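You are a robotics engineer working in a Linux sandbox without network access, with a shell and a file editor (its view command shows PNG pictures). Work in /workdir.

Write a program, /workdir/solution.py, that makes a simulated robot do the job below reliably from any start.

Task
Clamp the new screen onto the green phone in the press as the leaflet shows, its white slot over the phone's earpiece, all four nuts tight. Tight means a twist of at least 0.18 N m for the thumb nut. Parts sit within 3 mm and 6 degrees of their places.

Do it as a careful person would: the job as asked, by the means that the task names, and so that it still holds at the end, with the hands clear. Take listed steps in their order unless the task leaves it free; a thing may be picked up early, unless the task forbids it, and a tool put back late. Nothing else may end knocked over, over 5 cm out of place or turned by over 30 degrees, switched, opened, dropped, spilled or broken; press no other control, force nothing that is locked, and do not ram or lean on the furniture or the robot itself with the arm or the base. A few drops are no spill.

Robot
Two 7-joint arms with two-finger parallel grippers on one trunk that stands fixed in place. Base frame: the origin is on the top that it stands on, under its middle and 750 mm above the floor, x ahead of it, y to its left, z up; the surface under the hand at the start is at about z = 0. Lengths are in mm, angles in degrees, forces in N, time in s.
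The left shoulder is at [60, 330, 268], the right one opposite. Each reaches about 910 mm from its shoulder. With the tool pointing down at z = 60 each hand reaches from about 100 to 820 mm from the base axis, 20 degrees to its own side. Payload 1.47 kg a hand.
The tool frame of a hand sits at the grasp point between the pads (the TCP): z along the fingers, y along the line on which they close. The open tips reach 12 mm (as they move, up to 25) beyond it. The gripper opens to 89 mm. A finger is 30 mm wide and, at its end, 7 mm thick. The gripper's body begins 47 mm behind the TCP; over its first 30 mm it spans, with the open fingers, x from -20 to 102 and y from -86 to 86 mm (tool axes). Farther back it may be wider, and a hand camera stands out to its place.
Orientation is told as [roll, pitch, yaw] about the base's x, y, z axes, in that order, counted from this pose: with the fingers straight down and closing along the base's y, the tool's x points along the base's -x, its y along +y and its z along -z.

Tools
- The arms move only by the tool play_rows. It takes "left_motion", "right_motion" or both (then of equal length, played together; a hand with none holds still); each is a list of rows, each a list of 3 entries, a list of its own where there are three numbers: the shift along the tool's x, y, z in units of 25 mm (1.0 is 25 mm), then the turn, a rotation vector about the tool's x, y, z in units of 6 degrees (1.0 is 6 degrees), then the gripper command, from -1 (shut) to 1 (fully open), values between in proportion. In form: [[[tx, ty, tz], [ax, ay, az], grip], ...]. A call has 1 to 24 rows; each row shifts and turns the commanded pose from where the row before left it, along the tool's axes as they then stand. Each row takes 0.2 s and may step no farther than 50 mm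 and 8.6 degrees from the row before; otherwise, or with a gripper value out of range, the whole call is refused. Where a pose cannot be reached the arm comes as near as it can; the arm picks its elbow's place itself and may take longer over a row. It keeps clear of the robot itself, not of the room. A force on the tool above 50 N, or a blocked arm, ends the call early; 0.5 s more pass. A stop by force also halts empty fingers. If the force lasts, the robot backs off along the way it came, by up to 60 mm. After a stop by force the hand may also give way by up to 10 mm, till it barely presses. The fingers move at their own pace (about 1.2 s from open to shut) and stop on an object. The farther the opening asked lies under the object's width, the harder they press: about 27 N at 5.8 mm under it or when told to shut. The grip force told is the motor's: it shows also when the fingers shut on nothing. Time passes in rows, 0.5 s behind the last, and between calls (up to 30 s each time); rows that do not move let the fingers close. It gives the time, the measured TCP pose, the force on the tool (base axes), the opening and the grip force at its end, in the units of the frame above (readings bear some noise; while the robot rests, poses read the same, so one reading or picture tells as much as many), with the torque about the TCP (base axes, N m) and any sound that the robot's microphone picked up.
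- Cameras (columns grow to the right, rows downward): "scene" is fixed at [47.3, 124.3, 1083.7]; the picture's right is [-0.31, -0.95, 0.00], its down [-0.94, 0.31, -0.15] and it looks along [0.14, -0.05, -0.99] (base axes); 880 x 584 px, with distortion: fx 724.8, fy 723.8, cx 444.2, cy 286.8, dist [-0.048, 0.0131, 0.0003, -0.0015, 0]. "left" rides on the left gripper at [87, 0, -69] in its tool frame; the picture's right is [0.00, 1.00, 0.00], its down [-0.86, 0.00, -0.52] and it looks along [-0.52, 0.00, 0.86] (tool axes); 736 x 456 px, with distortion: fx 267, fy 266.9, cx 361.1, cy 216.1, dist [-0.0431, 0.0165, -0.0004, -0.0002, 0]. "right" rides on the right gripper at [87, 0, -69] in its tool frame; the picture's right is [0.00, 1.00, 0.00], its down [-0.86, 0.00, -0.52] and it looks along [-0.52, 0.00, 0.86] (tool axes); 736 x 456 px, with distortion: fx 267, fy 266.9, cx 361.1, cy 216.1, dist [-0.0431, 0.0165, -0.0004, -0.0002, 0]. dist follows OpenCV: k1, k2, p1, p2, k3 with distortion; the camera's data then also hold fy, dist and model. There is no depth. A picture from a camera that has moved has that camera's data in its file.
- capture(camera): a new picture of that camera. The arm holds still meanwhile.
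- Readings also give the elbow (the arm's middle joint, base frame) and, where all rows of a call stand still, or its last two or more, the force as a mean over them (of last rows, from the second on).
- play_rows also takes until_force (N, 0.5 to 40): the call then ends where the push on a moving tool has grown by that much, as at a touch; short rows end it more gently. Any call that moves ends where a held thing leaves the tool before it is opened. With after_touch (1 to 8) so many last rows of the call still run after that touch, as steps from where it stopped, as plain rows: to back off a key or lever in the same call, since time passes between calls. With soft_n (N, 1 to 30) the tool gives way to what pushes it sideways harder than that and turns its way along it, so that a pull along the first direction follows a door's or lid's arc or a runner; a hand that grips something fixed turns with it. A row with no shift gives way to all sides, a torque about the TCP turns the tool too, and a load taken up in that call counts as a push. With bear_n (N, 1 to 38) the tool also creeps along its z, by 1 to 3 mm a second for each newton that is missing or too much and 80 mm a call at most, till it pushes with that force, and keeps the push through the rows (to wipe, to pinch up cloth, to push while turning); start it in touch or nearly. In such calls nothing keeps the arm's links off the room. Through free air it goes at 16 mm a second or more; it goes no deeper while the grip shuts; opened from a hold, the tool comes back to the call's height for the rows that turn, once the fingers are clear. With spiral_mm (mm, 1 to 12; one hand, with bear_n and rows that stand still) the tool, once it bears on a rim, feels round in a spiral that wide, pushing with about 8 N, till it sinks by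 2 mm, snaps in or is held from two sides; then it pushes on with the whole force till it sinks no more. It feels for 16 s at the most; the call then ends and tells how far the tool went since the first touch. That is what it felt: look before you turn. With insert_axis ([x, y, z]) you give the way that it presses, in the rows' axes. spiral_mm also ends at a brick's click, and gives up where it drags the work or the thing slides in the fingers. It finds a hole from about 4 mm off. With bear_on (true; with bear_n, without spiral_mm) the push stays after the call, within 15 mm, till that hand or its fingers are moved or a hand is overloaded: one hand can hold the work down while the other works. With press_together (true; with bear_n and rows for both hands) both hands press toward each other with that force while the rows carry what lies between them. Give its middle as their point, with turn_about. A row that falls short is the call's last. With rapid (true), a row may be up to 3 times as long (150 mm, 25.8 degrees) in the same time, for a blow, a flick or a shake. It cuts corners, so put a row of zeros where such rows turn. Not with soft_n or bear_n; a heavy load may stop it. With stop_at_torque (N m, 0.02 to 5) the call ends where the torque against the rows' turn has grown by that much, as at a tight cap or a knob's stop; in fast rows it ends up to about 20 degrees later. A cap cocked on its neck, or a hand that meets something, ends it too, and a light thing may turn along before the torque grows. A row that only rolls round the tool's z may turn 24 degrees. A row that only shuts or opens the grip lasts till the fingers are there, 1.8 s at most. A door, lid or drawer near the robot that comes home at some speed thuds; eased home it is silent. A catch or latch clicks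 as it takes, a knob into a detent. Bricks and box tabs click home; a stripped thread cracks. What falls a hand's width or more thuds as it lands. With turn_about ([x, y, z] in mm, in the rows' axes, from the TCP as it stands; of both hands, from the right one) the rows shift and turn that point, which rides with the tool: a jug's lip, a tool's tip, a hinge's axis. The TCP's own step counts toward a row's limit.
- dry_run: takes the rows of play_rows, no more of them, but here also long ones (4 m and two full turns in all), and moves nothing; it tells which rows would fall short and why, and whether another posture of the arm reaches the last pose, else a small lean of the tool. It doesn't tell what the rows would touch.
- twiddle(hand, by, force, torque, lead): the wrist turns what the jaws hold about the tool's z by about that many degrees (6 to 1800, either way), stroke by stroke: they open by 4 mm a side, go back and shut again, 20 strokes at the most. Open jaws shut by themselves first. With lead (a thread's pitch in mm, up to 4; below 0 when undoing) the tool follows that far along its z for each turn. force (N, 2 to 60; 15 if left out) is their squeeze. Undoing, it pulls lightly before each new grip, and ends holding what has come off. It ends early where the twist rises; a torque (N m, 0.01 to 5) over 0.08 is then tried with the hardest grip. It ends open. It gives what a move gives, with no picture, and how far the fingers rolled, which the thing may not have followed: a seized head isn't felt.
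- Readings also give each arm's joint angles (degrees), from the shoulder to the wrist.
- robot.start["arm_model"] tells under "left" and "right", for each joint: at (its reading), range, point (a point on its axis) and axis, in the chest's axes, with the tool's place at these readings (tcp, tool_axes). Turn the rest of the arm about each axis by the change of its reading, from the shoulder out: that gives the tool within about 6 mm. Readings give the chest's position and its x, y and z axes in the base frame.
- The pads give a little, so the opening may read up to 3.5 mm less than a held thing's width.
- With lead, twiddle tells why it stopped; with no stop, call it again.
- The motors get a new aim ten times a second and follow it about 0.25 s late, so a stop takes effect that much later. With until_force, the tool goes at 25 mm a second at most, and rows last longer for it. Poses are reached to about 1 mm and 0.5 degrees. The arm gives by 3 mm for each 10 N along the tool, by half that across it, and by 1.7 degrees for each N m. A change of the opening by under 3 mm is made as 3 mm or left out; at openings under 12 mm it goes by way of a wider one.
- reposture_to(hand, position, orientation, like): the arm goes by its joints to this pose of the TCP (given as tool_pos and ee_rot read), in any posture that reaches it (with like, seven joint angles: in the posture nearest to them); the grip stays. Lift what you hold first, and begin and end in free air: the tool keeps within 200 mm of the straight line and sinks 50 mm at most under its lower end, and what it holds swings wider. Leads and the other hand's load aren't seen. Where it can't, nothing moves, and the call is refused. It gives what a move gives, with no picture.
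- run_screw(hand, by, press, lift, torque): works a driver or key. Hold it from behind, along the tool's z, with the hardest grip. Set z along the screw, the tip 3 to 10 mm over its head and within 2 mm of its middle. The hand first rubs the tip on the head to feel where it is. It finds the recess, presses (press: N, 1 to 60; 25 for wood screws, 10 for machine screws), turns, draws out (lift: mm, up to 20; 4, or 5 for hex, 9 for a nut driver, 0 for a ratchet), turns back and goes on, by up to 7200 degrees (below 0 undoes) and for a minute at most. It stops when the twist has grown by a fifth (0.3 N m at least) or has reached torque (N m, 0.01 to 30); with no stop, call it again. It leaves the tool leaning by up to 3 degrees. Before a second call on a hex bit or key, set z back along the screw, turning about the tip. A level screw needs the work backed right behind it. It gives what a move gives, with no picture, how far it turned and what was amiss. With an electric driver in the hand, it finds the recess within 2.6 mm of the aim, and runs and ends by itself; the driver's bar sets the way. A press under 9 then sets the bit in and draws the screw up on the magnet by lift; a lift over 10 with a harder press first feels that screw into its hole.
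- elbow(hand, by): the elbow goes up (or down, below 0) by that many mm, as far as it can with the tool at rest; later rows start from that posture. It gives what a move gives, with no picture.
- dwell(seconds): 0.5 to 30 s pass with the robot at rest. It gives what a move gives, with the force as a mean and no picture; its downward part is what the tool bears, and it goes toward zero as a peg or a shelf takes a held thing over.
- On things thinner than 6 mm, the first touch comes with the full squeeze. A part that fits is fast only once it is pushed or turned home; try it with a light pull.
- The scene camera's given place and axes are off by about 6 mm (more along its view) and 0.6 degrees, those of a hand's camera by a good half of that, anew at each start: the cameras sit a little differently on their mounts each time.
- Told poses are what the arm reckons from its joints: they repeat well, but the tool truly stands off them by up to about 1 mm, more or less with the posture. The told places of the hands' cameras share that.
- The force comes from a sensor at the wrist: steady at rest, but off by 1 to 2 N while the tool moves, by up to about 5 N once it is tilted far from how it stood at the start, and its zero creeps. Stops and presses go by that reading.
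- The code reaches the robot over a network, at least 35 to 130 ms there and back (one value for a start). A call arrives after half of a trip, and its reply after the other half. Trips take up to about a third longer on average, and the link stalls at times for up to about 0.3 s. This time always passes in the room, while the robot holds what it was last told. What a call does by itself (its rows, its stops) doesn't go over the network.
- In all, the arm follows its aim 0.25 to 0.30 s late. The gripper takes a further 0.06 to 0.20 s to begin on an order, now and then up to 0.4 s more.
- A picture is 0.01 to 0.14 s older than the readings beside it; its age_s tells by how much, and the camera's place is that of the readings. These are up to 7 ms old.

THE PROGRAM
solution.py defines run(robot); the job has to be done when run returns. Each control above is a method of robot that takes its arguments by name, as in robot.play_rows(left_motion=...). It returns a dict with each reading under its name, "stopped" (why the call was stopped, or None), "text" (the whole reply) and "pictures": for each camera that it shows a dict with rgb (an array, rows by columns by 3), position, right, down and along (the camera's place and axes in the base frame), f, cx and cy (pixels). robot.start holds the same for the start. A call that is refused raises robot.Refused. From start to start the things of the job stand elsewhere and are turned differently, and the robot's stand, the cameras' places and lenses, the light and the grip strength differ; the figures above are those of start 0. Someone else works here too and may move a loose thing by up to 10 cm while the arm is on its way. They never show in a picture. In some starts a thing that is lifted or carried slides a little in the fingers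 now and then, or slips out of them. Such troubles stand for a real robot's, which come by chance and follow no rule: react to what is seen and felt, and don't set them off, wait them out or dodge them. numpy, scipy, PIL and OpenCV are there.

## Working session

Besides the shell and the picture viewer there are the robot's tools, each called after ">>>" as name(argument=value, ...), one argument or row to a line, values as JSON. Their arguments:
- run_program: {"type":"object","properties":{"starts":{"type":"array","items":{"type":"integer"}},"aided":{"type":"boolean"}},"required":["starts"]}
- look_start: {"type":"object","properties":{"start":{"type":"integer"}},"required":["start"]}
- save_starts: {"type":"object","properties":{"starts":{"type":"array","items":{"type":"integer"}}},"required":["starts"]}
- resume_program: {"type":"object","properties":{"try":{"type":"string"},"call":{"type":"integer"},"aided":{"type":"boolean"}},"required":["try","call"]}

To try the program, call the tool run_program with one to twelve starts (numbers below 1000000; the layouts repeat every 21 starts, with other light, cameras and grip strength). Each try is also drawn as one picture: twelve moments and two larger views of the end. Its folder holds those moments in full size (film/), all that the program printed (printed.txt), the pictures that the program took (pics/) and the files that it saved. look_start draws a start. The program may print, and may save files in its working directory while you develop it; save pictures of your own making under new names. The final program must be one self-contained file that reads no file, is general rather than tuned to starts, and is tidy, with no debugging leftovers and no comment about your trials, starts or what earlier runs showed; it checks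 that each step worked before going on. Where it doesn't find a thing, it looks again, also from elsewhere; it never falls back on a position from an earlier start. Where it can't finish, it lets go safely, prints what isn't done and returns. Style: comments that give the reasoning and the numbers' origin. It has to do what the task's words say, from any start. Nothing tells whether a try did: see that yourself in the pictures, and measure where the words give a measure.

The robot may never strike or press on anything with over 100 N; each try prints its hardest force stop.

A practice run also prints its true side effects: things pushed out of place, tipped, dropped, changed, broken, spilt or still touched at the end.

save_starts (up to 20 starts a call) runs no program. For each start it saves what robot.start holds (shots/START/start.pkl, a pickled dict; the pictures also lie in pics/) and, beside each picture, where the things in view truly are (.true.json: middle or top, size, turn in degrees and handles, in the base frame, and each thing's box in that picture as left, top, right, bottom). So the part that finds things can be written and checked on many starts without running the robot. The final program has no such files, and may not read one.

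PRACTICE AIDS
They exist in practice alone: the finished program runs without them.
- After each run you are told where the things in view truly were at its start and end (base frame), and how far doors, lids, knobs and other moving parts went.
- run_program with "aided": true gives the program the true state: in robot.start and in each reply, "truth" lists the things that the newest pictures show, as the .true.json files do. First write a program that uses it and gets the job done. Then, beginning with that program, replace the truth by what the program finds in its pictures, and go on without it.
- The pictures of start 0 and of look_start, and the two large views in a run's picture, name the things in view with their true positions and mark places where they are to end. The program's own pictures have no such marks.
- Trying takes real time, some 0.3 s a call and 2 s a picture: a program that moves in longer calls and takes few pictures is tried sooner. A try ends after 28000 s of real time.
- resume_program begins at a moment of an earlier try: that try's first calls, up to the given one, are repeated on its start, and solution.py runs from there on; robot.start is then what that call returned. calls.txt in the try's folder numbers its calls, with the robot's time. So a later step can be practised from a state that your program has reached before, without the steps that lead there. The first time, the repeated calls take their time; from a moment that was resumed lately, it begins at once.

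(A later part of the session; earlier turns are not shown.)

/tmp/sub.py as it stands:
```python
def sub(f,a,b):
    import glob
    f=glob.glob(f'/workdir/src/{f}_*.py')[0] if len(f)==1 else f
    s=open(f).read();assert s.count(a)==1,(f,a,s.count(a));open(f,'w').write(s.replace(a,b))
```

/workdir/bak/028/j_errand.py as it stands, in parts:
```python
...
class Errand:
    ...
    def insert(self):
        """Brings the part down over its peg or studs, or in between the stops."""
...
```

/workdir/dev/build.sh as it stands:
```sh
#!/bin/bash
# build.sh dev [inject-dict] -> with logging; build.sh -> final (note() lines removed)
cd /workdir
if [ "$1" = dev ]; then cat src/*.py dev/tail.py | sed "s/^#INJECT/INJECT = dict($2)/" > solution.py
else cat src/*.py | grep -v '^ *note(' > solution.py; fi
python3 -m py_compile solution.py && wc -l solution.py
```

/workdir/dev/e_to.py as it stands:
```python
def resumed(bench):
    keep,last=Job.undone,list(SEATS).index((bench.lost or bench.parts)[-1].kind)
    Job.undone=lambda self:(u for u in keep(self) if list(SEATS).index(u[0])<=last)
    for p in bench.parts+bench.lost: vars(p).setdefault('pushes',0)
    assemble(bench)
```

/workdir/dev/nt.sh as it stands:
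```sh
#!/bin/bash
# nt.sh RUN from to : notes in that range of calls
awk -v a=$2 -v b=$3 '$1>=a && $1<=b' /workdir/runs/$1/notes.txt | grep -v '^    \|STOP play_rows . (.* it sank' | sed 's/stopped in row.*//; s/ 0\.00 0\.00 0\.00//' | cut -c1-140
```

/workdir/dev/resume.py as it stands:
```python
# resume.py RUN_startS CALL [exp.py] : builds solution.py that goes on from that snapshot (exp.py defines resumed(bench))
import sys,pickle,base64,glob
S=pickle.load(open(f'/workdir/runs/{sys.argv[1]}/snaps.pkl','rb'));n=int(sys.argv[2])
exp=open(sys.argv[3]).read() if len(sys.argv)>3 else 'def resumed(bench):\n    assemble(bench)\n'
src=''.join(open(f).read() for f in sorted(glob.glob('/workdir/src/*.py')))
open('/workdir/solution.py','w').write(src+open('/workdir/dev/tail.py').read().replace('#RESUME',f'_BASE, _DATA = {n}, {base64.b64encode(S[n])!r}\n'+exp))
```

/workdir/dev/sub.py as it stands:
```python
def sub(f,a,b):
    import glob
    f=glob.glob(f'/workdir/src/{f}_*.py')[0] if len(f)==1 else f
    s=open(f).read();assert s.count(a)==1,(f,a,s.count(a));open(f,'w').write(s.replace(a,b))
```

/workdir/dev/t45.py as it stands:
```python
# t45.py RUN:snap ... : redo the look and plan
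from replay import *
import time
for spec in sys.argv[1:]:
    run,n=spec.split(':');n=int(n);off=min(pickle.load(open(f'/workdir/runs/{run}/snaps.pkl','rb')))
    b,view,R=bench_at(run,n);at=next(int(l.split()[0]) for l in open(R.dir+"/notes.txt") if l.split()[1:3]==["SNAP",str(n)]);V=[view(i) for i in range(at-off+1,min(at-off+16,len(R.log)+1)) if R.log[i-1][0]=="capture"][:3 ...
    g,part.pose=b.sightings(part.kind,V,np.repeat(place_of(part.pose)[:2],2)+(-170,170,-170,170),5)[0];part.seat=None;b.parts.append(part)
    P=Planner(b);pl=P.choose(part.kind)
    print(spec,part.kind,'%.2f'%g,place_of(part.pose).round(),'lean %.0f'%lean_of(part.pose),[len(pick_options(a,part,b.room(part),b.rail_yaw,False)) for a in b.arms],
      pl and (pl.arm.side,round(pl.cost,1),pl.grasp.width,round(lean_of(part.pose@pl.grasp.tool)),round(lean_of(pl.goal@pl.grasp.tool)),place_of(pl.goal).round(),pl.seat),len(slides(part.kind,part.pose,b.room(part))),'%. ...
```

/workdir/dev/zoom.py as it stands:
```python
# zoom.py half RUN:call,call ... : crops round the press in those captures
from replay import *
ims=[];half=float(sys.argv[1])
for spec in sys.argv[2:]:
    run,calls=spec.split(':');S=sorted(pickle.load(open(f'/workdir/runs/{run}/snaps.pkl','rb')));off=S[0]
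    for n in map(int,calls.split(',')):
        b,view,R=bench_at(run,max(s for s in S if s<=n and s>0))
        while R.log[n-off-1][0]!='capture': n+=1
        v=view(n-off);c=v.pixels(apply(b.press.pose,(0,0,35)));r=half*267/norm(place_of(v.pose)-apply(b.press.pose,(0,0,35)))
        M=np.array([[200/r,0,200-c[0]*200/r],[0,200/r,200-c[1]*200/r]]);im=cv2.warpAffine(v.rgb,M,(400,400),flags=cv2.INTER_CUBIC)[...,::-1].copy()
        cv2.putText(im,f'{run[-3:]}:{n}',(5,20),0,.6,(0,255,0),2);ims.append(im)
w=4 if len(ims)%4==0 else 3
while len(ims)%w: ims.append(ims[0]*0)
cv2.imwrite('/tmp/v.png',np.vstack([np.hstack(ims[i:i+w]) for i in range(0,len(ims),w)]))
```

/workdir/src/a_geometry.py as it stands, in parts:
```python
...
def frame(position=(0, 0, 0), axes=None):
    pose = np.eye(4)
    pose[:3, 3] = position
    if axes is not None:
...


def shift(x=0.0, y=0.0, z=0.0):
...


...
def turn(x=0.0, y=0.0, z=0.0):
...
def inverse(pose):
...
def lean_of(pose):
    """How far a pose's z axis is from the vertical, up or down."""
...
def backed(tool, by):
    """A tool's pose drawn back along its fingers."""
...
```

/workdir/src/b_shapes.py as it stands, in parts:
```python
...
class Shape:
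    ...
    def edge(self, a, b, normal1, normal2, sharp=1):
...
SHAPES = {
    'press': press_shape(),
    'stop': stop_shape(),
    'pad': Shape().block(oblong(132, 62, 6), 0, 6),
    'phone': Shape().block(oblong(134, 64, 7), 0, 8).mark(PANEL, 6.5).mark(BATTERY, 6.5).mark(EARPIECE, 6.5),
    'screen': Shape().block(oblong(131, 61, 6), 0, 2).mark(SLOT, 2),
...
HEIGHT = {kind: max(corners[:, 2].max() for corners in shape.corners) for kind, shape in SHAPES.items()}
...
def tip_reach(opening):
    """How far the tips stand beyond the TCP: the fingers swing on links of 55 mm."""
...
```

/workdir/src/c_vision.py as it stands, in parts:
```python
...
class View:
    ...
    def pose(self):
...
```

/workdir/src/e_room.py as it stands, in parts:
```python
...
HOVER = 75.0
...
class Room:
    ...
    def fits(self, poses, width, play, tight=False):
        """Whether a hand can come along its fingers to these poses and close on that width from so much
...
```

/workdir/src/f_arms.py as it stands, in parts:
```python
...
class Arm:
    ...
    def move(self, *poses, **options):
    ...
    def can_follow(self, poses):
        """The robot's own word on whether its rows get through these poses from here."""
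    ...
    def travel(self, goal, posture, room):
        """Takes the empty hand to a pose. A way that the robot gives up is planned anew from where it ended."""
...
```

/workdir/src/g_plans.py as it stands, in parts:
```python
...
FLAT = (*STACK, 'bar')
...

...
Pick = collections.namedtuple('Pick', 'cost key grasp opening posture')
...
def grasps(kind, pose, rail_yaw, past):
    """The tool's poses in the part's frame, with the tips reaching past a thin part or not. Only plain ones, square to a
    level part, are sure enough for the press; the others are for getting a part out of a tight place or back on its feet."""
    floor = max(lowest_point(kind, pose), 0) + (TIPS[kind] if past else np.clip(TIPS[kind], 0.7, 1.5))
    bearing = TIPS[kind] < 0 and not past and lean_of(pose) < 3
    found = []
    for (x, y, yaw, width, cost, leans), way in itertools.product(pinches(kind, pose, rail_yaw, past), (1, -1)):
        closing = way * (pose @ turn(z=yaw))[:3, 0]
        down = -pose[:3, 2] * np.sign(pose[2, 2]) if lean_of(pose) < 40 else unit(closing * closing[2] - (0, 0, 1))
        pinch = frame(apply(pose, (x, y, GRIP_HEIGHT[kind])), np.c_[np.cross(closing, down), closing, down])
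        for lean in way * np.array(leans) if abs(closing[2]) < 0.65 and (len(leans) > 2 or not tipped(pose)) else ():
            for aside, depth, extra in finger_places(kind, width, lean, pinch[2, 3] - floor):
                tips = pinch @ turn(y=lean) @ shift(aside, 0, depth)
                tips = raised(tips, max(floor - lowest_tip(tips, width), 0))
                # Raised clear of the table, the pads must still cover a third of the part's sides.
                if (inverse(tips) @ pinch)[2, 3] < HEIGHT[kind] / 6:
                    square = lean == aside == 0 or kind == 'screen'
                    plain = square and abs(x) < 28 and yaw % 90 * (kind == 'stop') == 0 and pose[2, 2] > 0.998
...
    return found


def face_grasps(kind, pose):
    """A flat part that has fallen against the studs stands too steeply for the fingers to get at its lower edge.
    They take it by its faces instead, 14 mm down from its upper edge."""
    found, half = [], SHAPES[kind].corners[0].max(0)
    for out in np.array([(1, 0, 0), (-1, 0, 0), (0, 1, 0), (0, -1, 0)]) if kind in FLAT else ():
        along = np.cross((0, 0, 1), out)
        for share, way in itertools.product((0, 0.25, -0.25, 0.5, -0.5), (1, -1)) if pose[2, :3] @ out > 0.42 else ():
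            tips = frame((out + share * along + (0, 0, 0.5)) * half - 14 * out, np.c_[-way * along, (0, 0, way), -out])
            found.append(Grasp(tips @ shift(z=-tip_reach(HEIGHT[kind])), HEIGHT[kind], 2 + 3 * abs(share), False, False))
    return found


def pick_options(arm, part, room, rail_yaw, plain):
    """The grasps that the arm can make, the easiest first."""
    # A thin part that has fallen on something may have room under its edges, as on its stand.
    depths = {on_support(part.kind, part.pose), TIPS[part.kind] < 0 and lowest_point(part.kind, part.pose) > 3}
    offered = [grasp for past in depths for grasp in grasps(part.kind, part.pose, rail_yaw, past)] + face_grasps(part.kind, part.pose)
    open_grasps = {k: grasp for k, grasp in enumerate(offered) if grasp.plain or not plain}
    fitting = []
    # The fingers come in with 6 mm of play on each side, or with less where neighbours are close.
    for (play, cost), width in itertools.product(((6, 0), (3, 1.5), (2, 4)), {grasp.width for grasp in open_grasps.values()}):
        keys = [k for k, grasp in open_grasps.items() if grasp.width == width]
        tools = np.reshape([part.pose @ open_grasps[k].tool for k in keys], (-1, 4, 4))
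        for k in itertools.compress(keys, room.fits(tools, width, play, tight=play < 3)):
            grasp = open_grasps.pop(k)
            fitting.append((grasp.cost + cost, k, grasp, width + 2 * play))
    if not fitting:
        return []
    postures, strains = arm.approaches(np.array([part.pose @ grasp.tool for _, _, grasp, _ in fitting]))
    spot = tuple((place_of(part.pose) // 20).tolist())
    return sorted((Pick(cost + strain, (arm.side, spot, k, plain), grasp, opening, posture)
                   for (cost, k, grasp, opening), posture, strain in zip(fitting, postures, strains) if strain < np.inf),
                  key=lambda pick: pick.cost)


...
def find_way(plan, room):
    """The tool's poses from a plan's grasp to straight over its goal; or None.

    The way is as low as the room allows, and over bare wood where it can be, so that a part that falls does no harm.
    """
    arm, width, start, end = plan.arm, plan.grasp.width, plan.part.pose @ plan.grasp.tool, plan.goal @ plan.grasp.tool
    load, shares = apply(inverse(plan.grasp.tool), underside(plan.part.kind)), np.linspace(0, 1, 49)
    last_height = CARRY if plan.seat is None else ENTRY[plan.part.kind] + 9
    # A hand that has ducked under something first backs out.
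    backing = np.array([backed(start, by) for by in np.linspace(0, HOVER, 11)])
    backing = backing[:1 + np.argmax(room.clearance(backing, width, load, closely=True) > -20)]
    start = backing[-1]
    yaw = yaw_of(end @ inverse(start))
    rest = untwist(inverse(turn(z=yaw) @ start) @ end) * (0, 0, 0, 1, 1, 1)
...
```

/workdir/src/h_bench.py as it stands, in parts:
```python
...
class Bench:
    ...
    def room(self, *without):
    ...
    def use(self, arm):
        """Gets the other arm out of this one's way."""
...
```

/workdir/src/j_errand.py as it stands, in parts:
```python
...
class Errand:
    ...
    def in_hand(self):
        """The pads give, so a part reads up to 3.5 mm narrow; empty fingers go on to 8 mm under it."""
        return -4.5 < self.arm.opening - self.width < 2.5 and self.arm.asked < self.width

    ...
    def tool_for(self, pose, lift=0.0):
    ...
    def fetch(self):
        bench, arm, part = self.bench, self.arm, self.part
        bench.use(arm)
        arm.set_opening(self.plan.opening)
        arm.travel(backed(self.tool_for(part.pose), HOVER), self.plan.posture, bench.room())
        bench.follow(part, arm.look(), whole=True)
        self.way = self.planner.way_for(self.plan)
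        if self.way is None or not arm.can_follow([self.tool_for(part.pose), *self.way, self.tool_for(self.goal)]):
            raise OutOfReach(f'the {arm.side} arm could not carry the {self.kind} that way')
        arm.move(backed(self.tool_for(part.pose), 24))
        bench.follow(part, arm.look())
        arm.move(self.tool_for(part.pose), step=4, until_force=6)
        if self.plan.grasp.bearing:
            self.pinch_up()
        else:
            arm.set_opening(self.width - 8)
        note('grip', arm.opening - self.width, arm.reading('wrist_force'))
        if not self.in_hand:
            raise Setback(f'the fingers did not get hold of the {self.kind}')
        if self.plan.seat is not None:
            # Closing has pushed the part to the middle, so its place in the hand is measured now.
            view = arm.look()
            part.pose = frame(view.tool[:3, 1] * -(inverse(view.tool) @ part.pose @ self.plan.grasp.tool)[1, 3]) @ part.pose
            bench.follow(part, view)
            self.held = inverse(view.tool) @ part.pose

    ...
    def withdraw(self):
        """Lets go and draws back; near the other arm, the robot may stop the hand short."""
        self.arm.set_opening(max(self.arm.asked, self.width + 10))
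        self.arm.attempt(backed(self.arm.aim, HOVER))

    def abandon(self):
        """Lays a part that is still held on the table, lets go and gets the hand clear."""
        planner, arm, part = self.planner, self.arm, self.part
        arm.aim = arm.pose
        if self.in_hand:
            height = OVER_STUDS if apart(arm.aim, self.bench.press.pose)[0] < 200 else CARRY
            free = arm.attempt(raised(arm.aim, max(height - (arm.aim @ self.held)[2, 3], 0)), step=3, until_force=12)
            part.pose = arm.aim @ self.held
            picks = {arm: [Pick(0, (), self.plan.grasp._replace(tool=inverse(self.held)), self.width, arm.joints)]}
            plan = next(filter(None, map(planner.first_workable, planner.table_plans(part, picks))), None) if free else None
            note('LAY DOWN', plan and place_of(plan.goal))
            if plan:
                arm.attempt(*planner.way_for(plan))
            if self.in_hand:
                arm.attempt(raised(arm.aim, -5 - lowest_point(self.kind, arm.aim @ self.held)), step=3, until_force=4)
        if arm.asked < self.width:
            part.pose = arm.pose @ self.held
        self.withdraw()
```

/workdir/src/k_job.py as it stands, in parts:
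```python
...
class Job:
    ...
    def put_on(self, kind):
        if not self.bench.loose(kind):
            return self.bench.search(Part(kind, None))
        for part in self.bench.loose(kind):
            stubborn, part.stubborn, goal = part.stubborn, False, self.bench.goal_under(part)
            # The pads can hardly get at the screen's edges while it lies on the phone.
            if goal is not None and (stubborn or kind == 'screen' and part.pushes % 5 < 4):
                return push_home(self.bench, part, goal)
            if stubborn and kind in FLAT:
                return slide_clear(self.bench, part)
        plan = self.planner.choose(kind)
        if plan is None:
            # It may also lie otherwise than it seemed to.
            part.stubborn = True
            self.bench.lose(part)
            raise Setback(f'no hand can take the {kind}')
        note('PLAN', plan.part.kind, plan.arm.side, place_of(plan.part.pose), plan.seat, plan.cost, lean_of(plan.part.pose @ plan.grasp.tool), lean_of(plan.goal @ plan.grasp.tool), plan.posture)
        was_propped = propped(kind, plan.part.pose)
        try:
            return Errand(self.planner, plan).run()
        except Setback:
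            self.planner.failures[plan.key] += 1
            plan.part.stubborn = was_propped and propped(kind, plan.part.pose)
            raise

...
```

```bash
cd /workdir; cat > /tmp/ed.py <<'E'
import sys;sys.path.insert(0,'dev')
from sub import sub
sub('g',"Grasp = collections.namedtuple('Grasp', 'tool width cost plain bearing')",
"""# `tool` and `width` tell how a part is held, `onset` and `span` how the fingers close on it: the same, unless it swings as they do.
Grasp = collections.namedtuple('Grasp', 'tool width onset span cost plain bearing')""")
sub('g',"""                    found.append(Grasp(inverse(pose) @ tips @ shift(z=-tip_reach(width)), width, cost + extra, plain, bearing))
""","""                    tool = inverse(pose) @ tips @ shift(z=-tip_reach(width))
                    found.append(Grasp(tool, width, tool, width, cost + extra, plain, bearing))
""")
s=open('src/g_plans.py').read()
a,b=s.index('def face_grasps'),s.index('def pick_options')
s=s[:a]+'''def face_grasps(kind, pose):
    """A flat part that has fallen against the studs stands too steeply for the fingers to get at its lower edge.
    They take it by its faces, 14 mm down from its upper edge. The hand may stand up to 36 degrees steeper
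    than the part, which then swings in line with the fingers."""
    found, half, width = [], SHAPES[kind].corners[0].max(0), HEIGHT[kind]
    for out in np.array([(1, 0, 0), (-1, 0, 0), (0, 1, 0), (0, -1, 0)]) if kind in FLAT else ():
        along = np.cross((0, 0, 1), out)
        for share, cant in itertools.product((0, 0.25, -0.25, 0.5, -0.5), (0, 18, 36)) if pose[2, :3] @ out > 0.35 else ():
            middle = frame((out + share * along + (0, 0, 0.5)) * half - 7 * out, np.c_[-along, (0, 0, 1), -out])
            span = width / np.cos(np.radians(cant)) + 14 * np.tan(np.radians(cant))
            for roll in (0, 180):
                tool = turn(z=roll) @ shift(z=7 - tip_reach(width))
                onset = middle @ turn(x=cant * np.sign(pose[2, 2])) @ tool
                if (pose @ onset)[2, 2] < -0.45:
                    found.append(Grasp(middle @ tool, width, onset, span, 2 + 3 * abs(share) + cant / 12, False, False))
    return found


'''+s[b:]
open('src/g_plans.py','w').write(s)
sub('g','''    for (play, cost), width in itertools.product(((6, 0), (3, 1.5), (2, 4)), {grasp.width for grasp in open_grasps.values()}):
        keys = [k for k, grasp in open_grasps.items() if grasp.width == width]
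        tools = np.reshape([part.pose @ open_grasps[k].tool for k in keys], (-1, 4, 4))
        for k in itertools.compress(keys, room.fits(tools, width, play, tight=play < 3)):
            grasp = open_grasps.pop(k)
            fitting.append((grasp.cost + cost, k, grasp, width + 2 * play))
''','''    for (play, cost), span in itertools.product(((6, 0), (3, 1.5), (2, 4)), {grasp.span for grasp in open_grasps.values()}):
        keys = [k for k, grasp in open_grasps.items() if grasp.span == span]
        tools = np.reshape([part.pose @ open_grasps[k].onset for k in keys], (-1, 4, 4))
        for k in itertools.compress(keys, room.fits(tools, span, play, tight=play < 3)):
            grasp = open_grasps.pop(k)
            fitting.append((grasp.cost + cost, k, grasp, span + 2 * play))
''')
sub('g',"np.array([part.pose @ grasp.tool for _, _, grasp, _ in fitting])","np.array([part.pose @ grasp.onset for _, _, grasp, _ in fitting])")
sub('g',"plan.part.pose @ plan.grasp.tool, plan.goal","plan.part.pose @ plan.grasp.onset, plan.goal")
sub('j',"return -4.5 < self.arm.opening - self.width < 2.5 and self.arm.asked < self.width","return self.width - 4.5 < self.arm.opening < self.plan.grasp.span + 2.5 and self.arm.asked < self.width")
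sub('j',"""        bench, arm, part = self.bench, self.arm, self.part
        bench.use(arm)
""","""        bench, arm, part, onset = self.bench, self.arm, self.part, self.plan.grasp.onset
        bench.use(arm)
""")
sub('j',"arm.travel(backed(self.tool_for(part.pose), HOVER)","arm.travel(backed(part.pose @ onset, HOVER)")
sub('j',"arm.can_follow([self.tool_for(part.pose), *self.way","arm.can_follow([part.pose @ onset, *self.way")
sub('j',"arm.move(backed(self.tool_for(part.pose), 24))","arm.move(backed(part.pose @ onset, 24))")
sub('j',"arm.move(self.tool_for(part.pose), step=4, until_force=6)","arm.move(part.pose @ onset, step=4, until_force=6)")
sub('j',"max(self.arm.asked, self.width + 10)","max(self.arm.asked, self.arm.opening + 10 if self.in_hand else self.width + 10)")
sub('j',"""            picks = {arm: [Pick(0, (), self.plan.grasp._replace(tool=inverse(self.held)), self.width, arm.joints)]}
""","""            grasp = self.plan.grasp._replace(tool=inverse(self.held), onset=inverse(self.held))
            picks = {arm: [Pick(0, (), grasp, self.width, arm.joints)]}
""")
sub('k',"lean_of(plan.part.pose @ plan.grasp.tool)","lean_of(plan.part.pose @ plan.grasp.onset)")
E
python3 /tmp/ed.py; sed -i 's/part.pose@pl.grasp.tool/part.pose@pl.grasp.onset/; s/pl.grasp.width,/round(pl.grasp.span),/' dev/t45.py; grep -A2 DROP runs/045_start256/notes.txt | tail -1; cd dev;  export OMP_NUM_THREADS=1; python3 t45.py 045_start252:285 045_start260:156 045_start260:219 045_start265:164 045_start256:372
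```

```text
377 SNAP 371
045_start252:285 phone 0.63 [379. 298.  25.] lean 53 [12, 12] ('left', np.float64(3.4), 8, 37, 60, array([386., 104.,  16.]), None) 9 3s
045_start260:156 pad 0.79 [370. 274.  30.] lean 34 [0, 12] ('left', np.float64(4.6), 11, 38, 60, array([313.,  93.,  15.]), None) 12 2s
045_start260:219 pad 0.77 [332. 274.  36.] lean 49 [4, 8] ('right', np.float64(7.6), 18, 5, 48, array([362., 136.,  21.]), None) 0 2s
045_start265:164 pad 0.77 [349. 288.  41.] lean 61 [4, 12] ('left', np.float64(5.4), 6, 29, 48, array([432., 349.,  21.]), None) 20 2sTraceback (most recent call last):
  File "/workdir/dev/t45.py", line 6, in <module>
    b,view,R=bench_at(run,n);at=next(int(l.split()[0]) for l in open(R.dir+"/notes.txt") if l.split()[1:3]==["SNAP",str(n)]);V=[view(i) for i in range(at-off+1,min(at-off+16,len(R.log)+1)) if R.log[i-1][0]=="capture"][:3];part=b.lost.pop();t=time.time()
             ~~~~~~~~^^^^^^^
  File "/workdir/dev/replay.py", line 43, in bench_at
    R=Replay(run);d=pickle.loads(pickle.load(open(R.dir+'/snaps.pkl','rb'))[n]);R.start={**d['readings'],**R.start} if 'arm_model' not in R.start else R.start
                                 ~~~~~~~~~~~~~~~~~~~~~~~~~~~~~~~~~~~~~~~~~~^^^
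KeyError: 372
```

```bash
cd /workdir; python3 dev/resume.py 045_start252 285 dev/e_to.py
```

```text
(no output)
```

>>> resume_program(
  try="045_start252",
  call=285,
)

```text
start 252: the program ran to its end; ended at 616 s after 89 calls; force stops 0; side effects: none; picture: runs/046_start252/film.png
truly, at the start (base frame, mm): press base middle [397.0, 226.0, 32.0], turned -5.0 degrees; corner stop middle [88.0, 110.0, 10.0], turned 123.0 degrees; corner stop middle [187.0, 290.0, 10.0], turned -121.0 degrees; corner stop middle [317.0, 479.0, 10.0], turned -166.0 degrees; corner stop middle [203.0, 222.0, 10.0], turned -112.0 degrees; silicone pad middle [440.0, 57.0, 3.0], turned -71.0 degrees; screenless phone middle [202.0, 449.0, 4.0], turned -115.0 degrees; new screen middle [354.0, 380.0, 13.0], turned -90.0 degrees; press plate middle [504.0, 427.0, 5.0], turned 178.0 degrees; clamp bar middle [287.0, 52.0, 6.0], turned 159.0 degrees; clamp bar middle [160.0, -99.0, 6.0], turned 131.0 degrees; thick washer middle [242.0, -97.0, 12.0], turned -90.0 degrees; thick washer middle [292.0, -97.0, 12.0], turned -90.0 degrees; thick washer middle [342.0, -97.0, 12.0], turned -90.0 degrees; thick washer middle [392.0, -97.0, 12.0], turned -90.0 degrees; thumb nut middle [451.0, -81.0, 8.0], turned 16.0 degrees
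truly, at the end (base frame, mm): press base middle [397.0, 226.0, 32.0], turned -5.0 degrees; corner stop middle [327.0, 198.0, 24.0], turned 174.0 degrees; corner stop middle [467.0, 253.0, 24.0], turned -5.0 degrees; corner stop middle [332.0, 263.0, 24.0], turned 85.0 degrees; corner stop middle [462.0, 188.0, 24.0], turned -97.0 degrees; screenless phone middle [397.0, 226.0, 24.0], turned 176.0 degrees; new screen middle [357.0, 392.0, 13.0], turned -95.0 degrees; press plate middle [504.0, 427.0, 5.0], turned 178.0 degrees; clamp bar middle [287.0, 52.0, 6.0], turned 159.0 degrees; clamp bar middle [160.0, -99.0, 6.0], turned 131.0 degrees; thick washer middle [242.0, -97.0, 12.0], turned -90.0 degrees; thick washer middle [292.0, -97.0, 12.0], turned -90.0 degrees; thick washer middle [342.0, -97.0, 12.0], turned -90.0 degrees; thick washer middle [392.0, -97.0, 12.0], turned -90.0 degrees; thumb nut middle [451.0, -81.0, 8.0], turned 16.0 degrees; thumb nut middle [188.0, -211.0, 8.0], turned 48.0 degrees
The screen is clamped on the phone, and all four nuts are tight.
```

```bash
cd /workdir; dev/nt.sh 046_start252 0 900 | grep -v 'SNAP\| press \|held' | head -40; python3 dev/resume.py 045_start260 219 dev/e_to.py
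```

```text
292 sightings [0.25 380 290 28 60] [0.00 396 226 23 0.00]
317 sightings [0.81 379 297 24 54] [0.03 72 330 0.00 0.00] [0.00 77 -326 0.00 0.00]
326 sightings [0.77 379 298 25 53] [0.00 396 226 23 0.00]
326 REFOUND phone [379 298 25] 53 None 0.77 []
326 neighbour screen 0.19
332 sightings [0.73 357 382 12.0 0.00]
332 REFOUND screen [357 382 12.0] 0.00 None 0.73 []
332 neighbour phone 0.86
332 PLAN phone left [379 298 25] None 3.4 37 60 [18.8 6.2 9.0 144 -43 56 57]
335 follow [0.67 -0.22 0.17] 0.92 0.00
338 follow [0.31 -0.20 -0.12] 0.90 0
340 grip -0.50 [-0.80 -0.70 -0.10]
343 down [1.0 -0.77 -2.0] [-1.4 -2.2 -1.2] False
353 sightings [0.86 387 97 0.00 0.00] [0.00 396 224 20 0.00]
353 REFOUND phone [387 97 0.00] 0.00 None 0.86 []
353 neighbour bar 0.87
353 PLAN phone left [387 97 0.00] 0 0.32 0.00 0.00 [35 11.3 -0.01 143 -0.01 25 30]
357 follow [0.23 0.08 -0.06] 0.83 1.8
360 follow [-0.24 0.15 0.07] 0.82 0
362 grip -0.10 [0.50 0.30 0.00]
363 follow [-0.17 0.37 -0.02] 0.76 0
369 down [-0.56 -0.03 -0.45] [0.30 0.10 0.50] True
372 placed [-0.04 -0.22 -0.48 0.11 -0.22 0.21] 0.94
372 follow [-0.25 -0.22 0.21] 0.90 1.8
374 DONE
```

>>> resume_program(
  try="045_start260",
  call=219,
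)

```text
start 260: the program ran to its end; ended at 446 s after 52 calls; force stops 0; side effects: none; picture: runs/047_start260/film.png
truly, at the start (base frame, mm): press base middle [353.0, 287.0, 32.0], turned 96.0 degrees; corner stop middle [195.0, 55.0, 10.0], turned 76.0 degrees; corner stop middle [264.0, 126.0, 10.0], turned -166.0 degrees; corner stop middle [260.0, 463.0, 10.0], turned 73.0 degrees; corner stop middle [181.0, 346.0, 10.0], turned 135.0 degrees; silicone pad middle [456.0, 55.0, 3.0], turned -83.0 degrees; screenless phone middle [210.0, 584.0, 4.0], turned 55.0 degrees; new screen middle [354.0, 480.0, 13.0], turned -90.0 degrees; press plate middle [453.0, 505.0, 5.0], turned -64.0 degrees; clamp bar middle [84.0, 213.0, 6.0], turned -108.0 degrees; thick washer middle [242.0, 3.0, 12.0], turned -90.0 degrees; thick washer middle [292.0, 3.0, 12.0], turned -90.0 degrees; thick washer middle [342.0, 3.0, 12.0], turned -90.0 degrees; thick washer middle [392.0, 3.0, 12.0], turned -90.0 degrees; thumb nut middle [333.0, -52.0, 8.0], turned 16.0 degrees; thumb nut middle [426.0, -72.0, 8.0], turned -95.0 degrees
truly, at the end (base frame, mm): press base middle [353.0, 287.0, 32.0], turned 96.0 degrees; corner stop middle [392.0, 224.0, 24.0], turned -85.0 degrees; corner stop middle [327.0, 217.0, 24.0], turned -174.0 degrees; corner stop middle [378.0, 358.0, 24.0], turned 6.0 degrees; corner stop middle [313.0, 351.0, 24.0], turned 96.0 degrees; silicone pad middle [353.0, 288.0, 17.0], turned -84.0 degrees; screenless phone middle [210.0, 584.0, 4.0], turned 55.0 degrees; new screen middle [354.0, 480.0, 13.0], turned -90.0 degrees; press plate middle [453.0, 505.0, 5.0], turned -64.0 degrees; clamp bar middle [84.0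, 213.0, 6.0], turned -108.0 degrees; thick washer middle [242.0, 3.0, 12.0], turned -90.0 degrees; thick washer middle [292.0, 3.0, 12.0], turned -90.0 degrees; thick washer middle [342.0, 3.0, 12.0], turned -90.0 degrees; thick washer middle [392.0, 3.0, 12.0], turned -90.0 degrees; thumb nut middle [333.0, -52.0, 8.0], turned 16.0 degrees; thumb nut middle [426.0, -72.0, 8.0], turned -95.0 degrees
The screen is clamped on the phone, and all four nuts are tight.
```

```bash
cd /workdir; dev/nt.sh 047_start260 0 900 | grep -v 'SNAP\| press \|held' | head -40
```

```text
226 sightings [0.81 332 274 36 49] [0.13 352 287 13.7 0.00]
226 REFOUND pad [332 274 36] 49 None 0.81 []
226 PLAN pad right [332 274 36] None 7.6 4.8 48 [67 44 1.4 80 -6.3 54 -26]
229 follow [-0.10 -0.17 -0.06] 0.84 0.00
232 follow [-0.57 0.13 -0.03] 0.88 0
234 grip 6.0 [1.7 0.10 3.4]
238 down [-0.58 -1.1 0.85] [0.30 -1.5 1.0] False
248 sightings [0.76 360 129 0.00 0.00] [0.00 352 287 14.1 0.00]
248 REFOUND pad [360 129 0.00] 0.00 None 0.76 []
248 neighbour washer 0.81
248 PLAN pad right [360 129 0.00] 0 0.61 0.00 0.00 [59 32 -2.5 110 2.1 38 56]
252 follow [-0.09 0.48 -0.13] 0.79 0.00
255 follow [0.43 0.06 0.17] 0.78 0
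257 grip -2.0 [-0.80 0.20 1.4]
258 follow [0.03 -1.1 -0.23] 0.74 0
264 down [-0.16 0.03 -0.02] [-0.80 -1.9 3.4] False
267 placed [-0.10 -0.15 -0.75 -0.07 -0.04 -0.06] 0.82
271 DONE
```

```bash
cd /workdir; cp -r src bak/047; dev/build.sh dev "screen=1,phone=1,plate=1,pad=1,most=2,late=7,upto=4"; cat > dev/inj.sh <<'E'
#!/bin/bash
for d in /workdir/runs/$1_start${2:-*}; do echo == $(basename $d); grep 'DROP\|REFOUND\|DRAG\|SETBACK\|DONE\|GAVE\|Error\|LAY\|50 N' $d/notes.txt | grep -v 'slipped out' | sed 's/ \[\]//; s/ None//; s/SETBACK //; s/REFOUND //; s/ 0\.00/ 0/g' | awk '/DROP/{printf "%s*%s ", $1, $3; next} {k=$0; sub(/^[0-9]+ /,"",k); if (c[k]++<2) print}' | cut -c1-100 | head -${3:-40}; done
E
chmod +x dev/inj.sh
```

```text
2642 solution.py
```

>>> run_program(
  starts=[274,277,281,286,289],
)

```text
start 274: the program ran to its end; ended at 912 s after 571 calls; force stops 0; side effects: none; picture: runs/048_start274/film.png
truly, at the start (base frame, mm): press base middle [345.0, 363.0, 32.0], turned 140.0 degrees; corner stop middle [435.0, 65.0, 10.0], turned -86.0 degrees; corner stop middle [303.0, 169.0, 10.0], turned -65.0 degrees; corner stop middle [181.0, 451.0, 10.0], turned 180.0 degrees; corner stop middle [174.0, 385.0, 10.0], turned -38.0 degrees; silicone pad middle [462.0, 165.0, 3.0], turned -88.0 degrees; screenless phone middle [159.0, 569.0, 4.0], turned -176.0 degrees; new screen middle [354.0, 580.0, 13.0], turned -90.0 degrees; press plate middle [440.0, 581.0, 5.0], turned -111.0 degrees; clamp bar middle [337.0, 225.0, 6.0], turned -90.0 degrees; clamp bar middle [68.0, 203.0, 6.0], turned -108.0 degrees; thick washer middle [242.0, 103.0, 12.0], turned -90.0 degrees; thick washer middle [306.0, 103.0, 12.0], turned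 -92.0 degrees; thick washer middle [342.0, 103.0, 12.0], turned -90.0 degrees; thick washer middle [392.0, 103.0, 12.0], turned -90.0 degrees; thumb nut middle [82.0, 62.0, 8.0], turned 100.0 degrees
truly, at the end (base frame, mm): press base middle [343.0, 361.0, 32.0], turned 141.0 degrees; corner stop middle [416.0, 344.0, 24.0], turned -39.0 degrees; corner stop middle [376.0, 294.0, 24.0], turned -130.0 degrees; corner stop middle [270.0, 378.0, 24.0], turned 141.0 degrees; corner stop middle [311.0, 429.0, 24.0], turned 52.0 degrees; silicone pad middle [344.0, 362.0, 17.0], turned -39.0 degrees; screenless phone middle [344.0, 361.0, 24.0], turned 141.0 degrees; new screen middle [344.0, 362.0, 27.0], turned 141.0 degrees; press plate middle [344.0, 362.0, 33.0], turned 141.0 degrees; clamp bar middle [337.0, 225.0, 6.0], turned -90.0 degrees; clamp bar middle [68.0, 203.0, 6.0], turned -108.0 degrees; thick washer middle [242.0, 103.0, 12.0], turned -90.0 degrees; thick washer middle [306.0, 103.0, 12.0], turned -92.0 degrees; thick washer middle [342.0, 103.0, 12.0], turned -90.0 degrees; thick washer middle [392.0, 103.0, 12.0], turned -90.0 degrees; thumb nut middle [82.0, 62.0, 8.0], turned 100.0 degrees
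The screen is clamped on the phone, and all four nuts are tight.

start 277: the program ran to its end; ended at 919 s after 582 calls; force stops 0; side effects: none; picture: runs/048_start277/film.png
truly, at the start (base frame, mm): press base middle [368.0, 370.0, 32.0], turned -57.0 degrees; corner stop middle [119.0, 446.0, 10.0], turned 130.0 degrees; corner stop middle [212.0, 365.0, 10.0], turned -64.0 degrees; corner stop middle [187.0, 274.0, 10.0], turned 26.0 degrees; silicone pad middle [375.0, 156.0, 3.0], turned -8.0 degrees; screenless phone middle [229.0, 551.0, 4.0], turned 6.0 degrees; new screen middle [349.0, 575.0, 13.0], turned -92.0 degrees; press plate middle [469.0, 682.0, 5.0], turned 165.0 degrees; clamp bar middle [341.0, 226.0, 6.0], turned -91.0 degrees; clamp bar middle [143.0, 219.0, 6.0], turned -95.0 degrees; thick washer middle [242.0, 103.0, 12.0], turned -90.0 degrees; thick washer middle [292.0, 103.0, 12.0], turned -90.0 degrees; thick washer middle [342.0, 103.0, 12.0], turned -90.0 degrees; thick washer middle [381.0, 102.0, 12.0], turned -92.0 degrees; thumb nut middle [562.0, 33.0, 8.0], turned -33.0 degrees; thumb nut middle [351.0, 50.0, 8.0], turned -88.0 degrees
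truly, at the end (base frame, mm): press base middle [368.0, 370.0, 32.0], turned -57.0 degrees; corner stop middle [304.0, 409.0, 24.0], turned 123.0 degrees; corner stop middle [378.0, 296.0, 24.0], turned -148.0 degrees; corner stop middle [432.0, 331.0, 24.0], turned -57.0 degrees; corner stop middle [359.0, 444.0, 24.0], turned 34.0 degrees; silicone pad middle [368.0, 370.0, 17.0], turned 123.0 degrees; screenless phone middle [369.0, 370.0, 24.0], turned -57.0 degrees; press plate middle [369.0, 371.0, 33.0], turned 123.0 degrees; clamp bar middle [296.0, 168.0, 6.0], turned -90.0 degrees; clamp bar middle [143.0, 219.0, 6.0], turned -95.0 degrees; thick washer middle [242.0, 103.0, 12.0], turned -90.0 degrees; thick washer middle [292.0, 103.0, 12.0], turned -90.0 degrees; thick washer middle [342.0, 103.0, 12.0], turned -90.0 degrees; thick washer middle [381.0, 102.0, 12.0], turned -92.0 degrees; thumb nut middle [127.0, 46.0, 8.0], turned -105.0 degrees; thumb nut middle [562.0, 33.0, 8.0], turned -33.0 degrees
The screen is clamped on the phone, and all four nuts are tight.

start 281: the program ran to its end; ended at 714 s after 412 calls; force stops 0; side effects: none; picture: runs/048_start281/film.png
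truly, at the start (base frame, mm): press base middle [353.0, 287.0, 32.0], turned 96.0 degrees; corner stop middle [195.0, 55.0, 10.0], turned 76.0 degrees; corner stop middle [264.0, 126.0, 10.0], turned -166.0 degrees; corner stop middle [260.0, 463.0, 10.0], turned 73.0 degrees; corner stop middle [181.0, 346.0, 10.0], turned 135.0 degrees; silicone pad middle [456.0, 55.0, 3.0], turned -83.0 degrees; screenless phone middle [210.0, 584.0, 4.0], turned 55.0 degrees; new screen middle [354.0, 480.0, 13.0], turned -90.0 degrees; press plate middle [453.0, 505.0, 5.0], turned -64.0 degrees; clamp bar middle [125.0, 433.0, 6.0], turned -76.0 degrees; clamp bar middle [84.0, 213.0, 6.0], turned -108.0 degrees; thick washer middle [242.0, 3.0, 12.0], turned -90.0 degrees; thick washer middle [292.0, 3.0, 12.0], turned -90.0 degrees; thick washer middle [342.0, 3.0, 12.0], turned -90.0 degrees; thick washer middle [392.0, 3.0, 12.0], turned -90.0 degrees; thumb nut middle [333.0, -52.0, 8.0], turned 16.0 degrees
truly, at the end (base frame, mm): press base middle [353.0, 287.0, 32.0], turned 96.0 degrees; corner stop middle [392.0, 224.0, 24.0], turned -84.0 degrees; corner stop middle [327.0, 217.0, 24.0], turned -173.0 degrees; corner stop middle [378.0, 358.0, 24.0], turned 6.0 degrees; corner stop middle [313.0, 351.0, 24.0], turned 95.0 degrees; silicone pad middle [352.0, 286.0, 17.0], turned -84.0 degrees; screenless phone middle [353.0, 287.0, 24.0], turned 96.0 degrees; press plate middle [351.0, 287.0, 33.0], turned -84.0 degrees; clamp bar middle [84.0, 213.0, 6.0], turned -108.0 degrees; thick washer middle [242.0, 3.0, 12.0], turned -90.0 degrees; thick washer middle [292.0, 3.0, 12.0], turned -90.0 degrees; thick washer middle [342.0, 3.0, 12.0], turned -90.0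 degrees; thick washer middle [392.0, 3.0, 12.0], turned -90.0 degrees; thumb nut middle [333.0, -52.0, 8.0], turned 16.0 degrees; thumb nut middle [426.0, -72.0, 8.0], turned -95.0 degrees; thumb nut middle [115.0, 104.0, 8.0], turned -35.0 degrees
The screen is clamped on the phone, and all four nuts are tight.

start 286: the program ran to its end; ended at 851 s after 509 calls; force stops 0; side effects: none; picture: runs/048_start286/film.png
truly, at the start (base frame, mm): press base middle [321.0, 293.0, 32.0], turned -81.0 degrees; corner stop middle [258.0, -74.0, 10.0], turned 63.0 degrees; corner stop middle [228.0, 445.0, 10.0], turned -2.0 degrees; corner stop middle [457.0, 413.0, 10.0], turned -111.0 degrees; corner stop middle [184.0, 135.0, 10.0], turned -12.0 degrees; silicone pad middle [465.0, 175.0, 3.0], turned -102.0 degrees; screenless phone middle [184.0, 583.0, 4.0], turned 22.0 degrees; new screen middle [354.0, 480.0, 13.0], turned -90.0 degrees; press plate middle [494.0, 604.0, 5.0], turned 80.0 degrees; clamp bar middle [153.0, 230.0, 6.0], turned -82.0 degrees; clamp bar middle [310.0, 96.0, 6.0], turned -67.0 degrees; thick washer middle [242.0, 3.0, 12.0], turned -90.0 degrees; thick washer middle [292.0, 3.0, 12.0], turned -90.0 degrees; thick washer middle [342.0, 3.0, 12.0], turned -90.0 degrees; thick washer middle [392.0, 3.0, 12.0], turned -90.0 degrees; thumb nut middle [50.0, 147.0, 8.0], turned -83.0 degrees
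truly, at the end (base frame, mm): press base middle [321.0, 293.0, 32.0], turned -81.0 degrees; corner stop middle [300.0, 222.0, 24.0], turned -169.0 degrees; corner stop middle [278.0, 355.0, 24.0], turned 99.0 degrees; corner stop middle [342.0, 365.0, 24.0], turned 8.0 degrees; corner stop middle [364.0, 232.0, 24.0], turned -81.0 degrees; screenless phone middle [321.0, 294.0, 24.0], turned 99.0 degrees; new screen middle [321.0, 294.0, 27.0], turned 100.0 degrees; press plate middle [321.0, 293.0, 33.0], turned 99.0 degrees; clamp bar middle [153.0, 230.0, 6.0], turned -82.0 degrees; clamp bar middle [310.0, 96.0, 6.0], turned -67.0 degrees; thick washer middle [242.0, 3.0, 12.0], turned -90.0 degrees; thick washer middle [292.0, 3.0, 12.0], turned -90.0 degrees; thick washer middle [342.0, 3.0, 12.0], turned -90.0 degrees; thick washer middle [392.0, 3.0, 12.0], turned -90.0 degrees; thumb nut middle [50.0, 147.0, 8.0], turned -83.0 degrees; thumb nut middle [130.0, 150.0, 8.0], turned -120.0 degrees
The screen is clamped on the phone, and all four nuts are tight.

start 289: the program ran to its end; ended at 889 s after 503 calls; force stops 0; side effects: none; picture: runs/048_start289/film.png
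truly, at the start (base frame, mm): press base middle [397.0, 264.0, 32.0], turned -100.0 degrees; corner stop middle [101.0, 85.0, 10.0], turned 142.0 degrees; corner stop middle [325.0, -70.0, 10.0], turned -10.0 degrees; corner stop middle [281.0, 311.0, 10.0], turned 113.0 degrees; corner stop middle [150.0, 259.0, 10.0], turned 79.0 degrees; silicone pad middle [467.0, 70.0, 3.0], turned -90.0 degrees; screenless phone middle [155.0, 507.0, 4.0], turned -172.0 degrees; new screen middle [354.0, 480.0, 13.0], turned -90.0 degrees; press plate middle [490.0, 574.0, 5.0], turned 44.0 degrees; clamp bar middle [287.0, 109.0, 6.0], turned -86.0 degrees; clamp bar middle [293.0, 54.0, 6.0], turned 96.0 degrees; thick washer middle [242.0, 3.0, 12.0], turned -90.0 degrees; thick washer middle [302.0, 4.0, 12.0], turned -89.0 degrees; thick washer middle [342.0, 3.0, 12.0], turned -90.0 degrees; thick washer middle [392.0, 3.0, 12.0], turned -90.0 degrees; thumb nut middle [545.0, -42.0, 8.0], turned -28.0 degrees
truly, at the end (base frame, mm): press base middle [397.0, 264.0, 32.0], turned -99.0 degrees; corner stop middle [439.0, 325.0, 24.0], turned -9.0 degrees; corner stop middle [418.0, 192.0, 24.0], turned -99.0 degrees; corner stop middle [354.0, 203.0, 24.0], turned 171.0 degrees; corner stop middle [375.0, 336.0, 24.0], turned 80.0 degrees; silicone pad middle [448.0, 220.0, 45.0], turned -99.0 degrees; screenless phone middle [155.0, 507.0, 4.0], turned -172.0 degrees; new screen middle [354.0, 480.0, 13.0], turned -90.0 degrees; press plate middle [490.0, 574.0, 5.0], turned 44.0 degrees; clamp bar middle [287.0, 109.0, 6.0], turned -86.0 degrees; clamp bar middle [293.0, 54.0, 6.0], turned 96.0 degrees; thick washer middle [242.0, 3.0, 12.0], turned -90.0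 degrees; thick washer middle [302.0, 4.0, 12.0], turned -89.0 degrees; thick washer middle [342.0, 3.0, 12.0], turned -90.0 degrees; thick washer middle [392.0, 3.0, 12.0], turned -90.0 degrees; thumb nut middle [545.0, -42.0, 8.0], turned -28.0 degrees
Not done (a pad is nowhere to be seen): 1 pad to put on, 1 phone to put on, 1 screen to put on, 1 plate to put on
```

```bash
cd /workdir; dev/inj.sh 048
```

```text
== 048_start274
74 the stop is not where it was
81 stop [530 69 0] 0 0.82
186*pad 195 pad [395 324 33] 0 0.80
206*pad 215 pad [343 362 14.0] 0 0 0.80
227*phone 236 phone [331 406 44] 50 0.79
256 phone [416 474 8.0] 7.5 0.73
283*phone 292 phone [267 523 0] 0 0.87
298 screen [341 583 15.6] 22 0.76
321 the screen is not where it was
328 screen [342 583 12.0] 0 0.89
333 DRAG screen [-0.00 -0.00] [-85 0 0] 0 -0.58
343 screen [275 585 0] 0 0.96
358*screen 367 screen [305 387 32] 3.7 0.80
395*screen 404 screen [327 370 31] 2.9 0.79
409 DRAG screen [9.6 0] [19.1 -12.0 0] 8.4 -0.63
420 screen [330 373 29] 5.4 0.60
425 DRAG screen [9.9 0] [16.4 -14.3 0] 0.21 -1.7
436 screen [344 361 26] 0 0 0.82
457*plate 466 plate [410 430 8.4] 10.8 0.75
493*plate 502 plate [346 374 31] 4.0 0.73
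529 the left hand did not get where it should (stopped in row 8 (left hand): the held thing left the
536 plate [423 431 8.5] 8.1 0.86
571 DONE
== 048_start277
49 the stop is not where it was
60 stop [10.3 191 0] 0 0.86
238*pad 247 pad [412 316 33] 0 0.80
273*pad 282 pad [444 276 20.0] 17.8 0.73
350*phone 359 phone [291 471 19.5] 16.4 0.81
385*phone 428 phone [340 412 30] 8.8 0.81
472*screen 481 screen [379 377 30] 7.7 0.77
487 DRAG screen [27 0] [-13.3 -7.7 0] -0.84 -2.3
498 screen [369 370 26] 0 0 0.88
519*plate 528 plate [374 384 32] 4.8 0.75
554*plate 563 plate [364 377 31] 2.4 0.71
582 DONE
== 048_start281
160*pad 169 pad [352 286 13.1] 2.0 0 0.76
182*phone 191 phone [348 299 27] 6.3 0.75
217*phone 226 phone [445 203 9.2] 18.4 0.79
272*screen 281 screen [353 297 31] 2.4 0.60
286 DRAG screen [18.1 0] [2.9 -11.5 0] -11.4 -0.87
297 screen [353 299 31] 2.5 0.66
302 DRAG screen [16.3 0] [2.9 -13.6 0] -11.7 -1.2
313 screen [357 299 31] 2.3 0.53
318 DRAG screen [-39 0] [-10.1 -15.3 0] -7.7 -0.64
329 screen [354 301 31] 2.3 0.56
334 DRAG screen [14.5 0] [0.76 -16.3 0] -8.0 -1.3
345 screen [354 300 31] 2.3 0.57
356*screen 365 screen [355 295 33] 7.7 0.60
370 DRAG screen [20 0] [-1.2 -9.8 0] -5.7 0.53
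381 screen [353 287 26] 0 0 0.75
402*plate 411 plate [351 286 28] 0 0 0.81
412 DONE
== 048_start286
160*pad 169 pad [434 248 0] 0 0.85
181 the right hand did not get where it should (stopped in row 3 (right hand): the held thing left t
188 pad [436 243 0] 0 0.90
220*pad 229 pad [440 301 0] 0 0.93
275*phone 284 phone [319 327 28] 7.1 0.79
311*phone 320 phone [418 286 7.0] 13.5 0.68
374*screen 383 screen [322 293 27] 0 0 0.84
404*plate 413 plate [403 373 7.7] 13.1 0.76
440*plate 449 plate [335 280 32] 4.6 0.70
463 the right hand did not get where it should (stopped in row 5 (right hand): the held thing left t
470 plate [335 279 31] 2.3 0.77
476 DRAG plate [-11.6 0] [-16.5 16.5 0] -3.9 -0.05
487 plate [335 279 31] 2.3 0.76
509 DONE
== 048_start289
120 there is no free way for the right hand
130 there is no free way for the right hand
180*pad 189 pad [486 211 7.1] 12.1 0.74
189 no hand can take the pad
195 pad [485 211 7.2] 12.3 0.79
200 DRAG pad [-0.85 -12.3] [0.00 -55 0] 0 -3.8
210 pad [487 179 0] 0 0.80
210 no hand can take the pad
216 pad [487 179 0] 0 0.82
221 DRAG pad [-0.00 -0.00] [-30 -111 0] 0 -0.52
232 pad [459 75 0] 0 0.86
244*pad 284 a pad is nowhere to be seen
316 a pad is nowhere to be seen
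503 GAVE UP
```

```bash
cd /workdir/dev; export OMP_NUM_THREADS=1; rm -f /tmp/v.png; python3 zoom.py 130 048_start289:244,246,248 048_start281:276,293,325 048_start286:444,446,448 048_start277:384,386,388 && ./nt.sh 048_start289 244 290; ./nt.sh 048_start277 385 430; ./nt.sh 048_start286 449 470; ./nt.sh 048_start281 345 358
```

```text
244 DROP pad 8 12 [396 264 94] []
246 SETBACK the pad slipped out of the fingers
246 SNAP 240
253 sightings [0.09 396 265 12.5 0.00]
278 sightings [0.12 397 264 14.4 0.00]
284 sightings [0.12 397 264 12.2 0.00]
284 SETBACK a pad is nowhere to be seen
284 SNAP 278
385 DROP phone 7 11 [368 370 80] []
387 SETBACK the phone slipped out of the fingers
387 SNAP 387
394 sightings [0.00 368 371 22 0.00]
419 sightings [0.73 341 412 29 8.9] [0.01 74 330 0.00 0.00] [0.00 67 -318 0.00 0.00]
428 sightings [0.81 340 412 30 8.8] [0.00 369 370 22 0.00]
428 REFOUND phone [340 412 30] 8.8 None 0.81 []
428 SNAP 428
428 PLAN phone left [340 412 30] None 3.0 8.8 0.00 [-17.9 -13.0 1.3 164 -15.7 32 -60]
449 sightings [0.70 335 280 32 4.6] [0.00 321 293 29 0.00]
449 REFOUND plate [335 280 32] 4.6 None 0.70 []
449 SNAP 449
449 PLAN plate right [335 280 32] None 1.7 4.6 0.00 [66 51 2.0 71 -7.0 57 -32]
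455 follow [0.09 0.46 0.02] 0.77 0.00
458 follow [-0.13 -0.11 -0.02] 0.69 0
460 grip 0.10 [0.10 0.20 -0.10]
461 STOP play_rows 5 (right hand): the held thing left the tool; the commanded pose is now the measured one
463 SETBACK the right hand did not get where it should (
463 SNAP 463
470 sightings [0.77 335 279 31 2.3] [0.00 321 293 29 0.00]
470 REFOUND plate [335 279 31] 2.3 None 0.77 []
470 SNAP 470
345 sightings [0.57 354 300 31 2.3] [0.38 352 287 26 0.00]
345 REFOUND screen [354 300 31] 2.3 None 0.57 []
345 SNAP 345
345 PLAN screen left [354 300 31] 0 1.2 2.3 0.00 [7.7 -9.6 0.76 162 -3.9 28 115]
348 follow [-0.42 -0.38 -0.09] 0.65 2.7
351 follow [0.34 0.02 0.09] 0.57 0
353 grip -0.30 [-1.3 -0.30 2.9]
354 follow [-0.14 -0.69 0.14] 0.76 0
356 DROP screen 2 5 [354 277 87] []
358 SETBACK the screen slipped out of the fingers
358 SNAP 358
```

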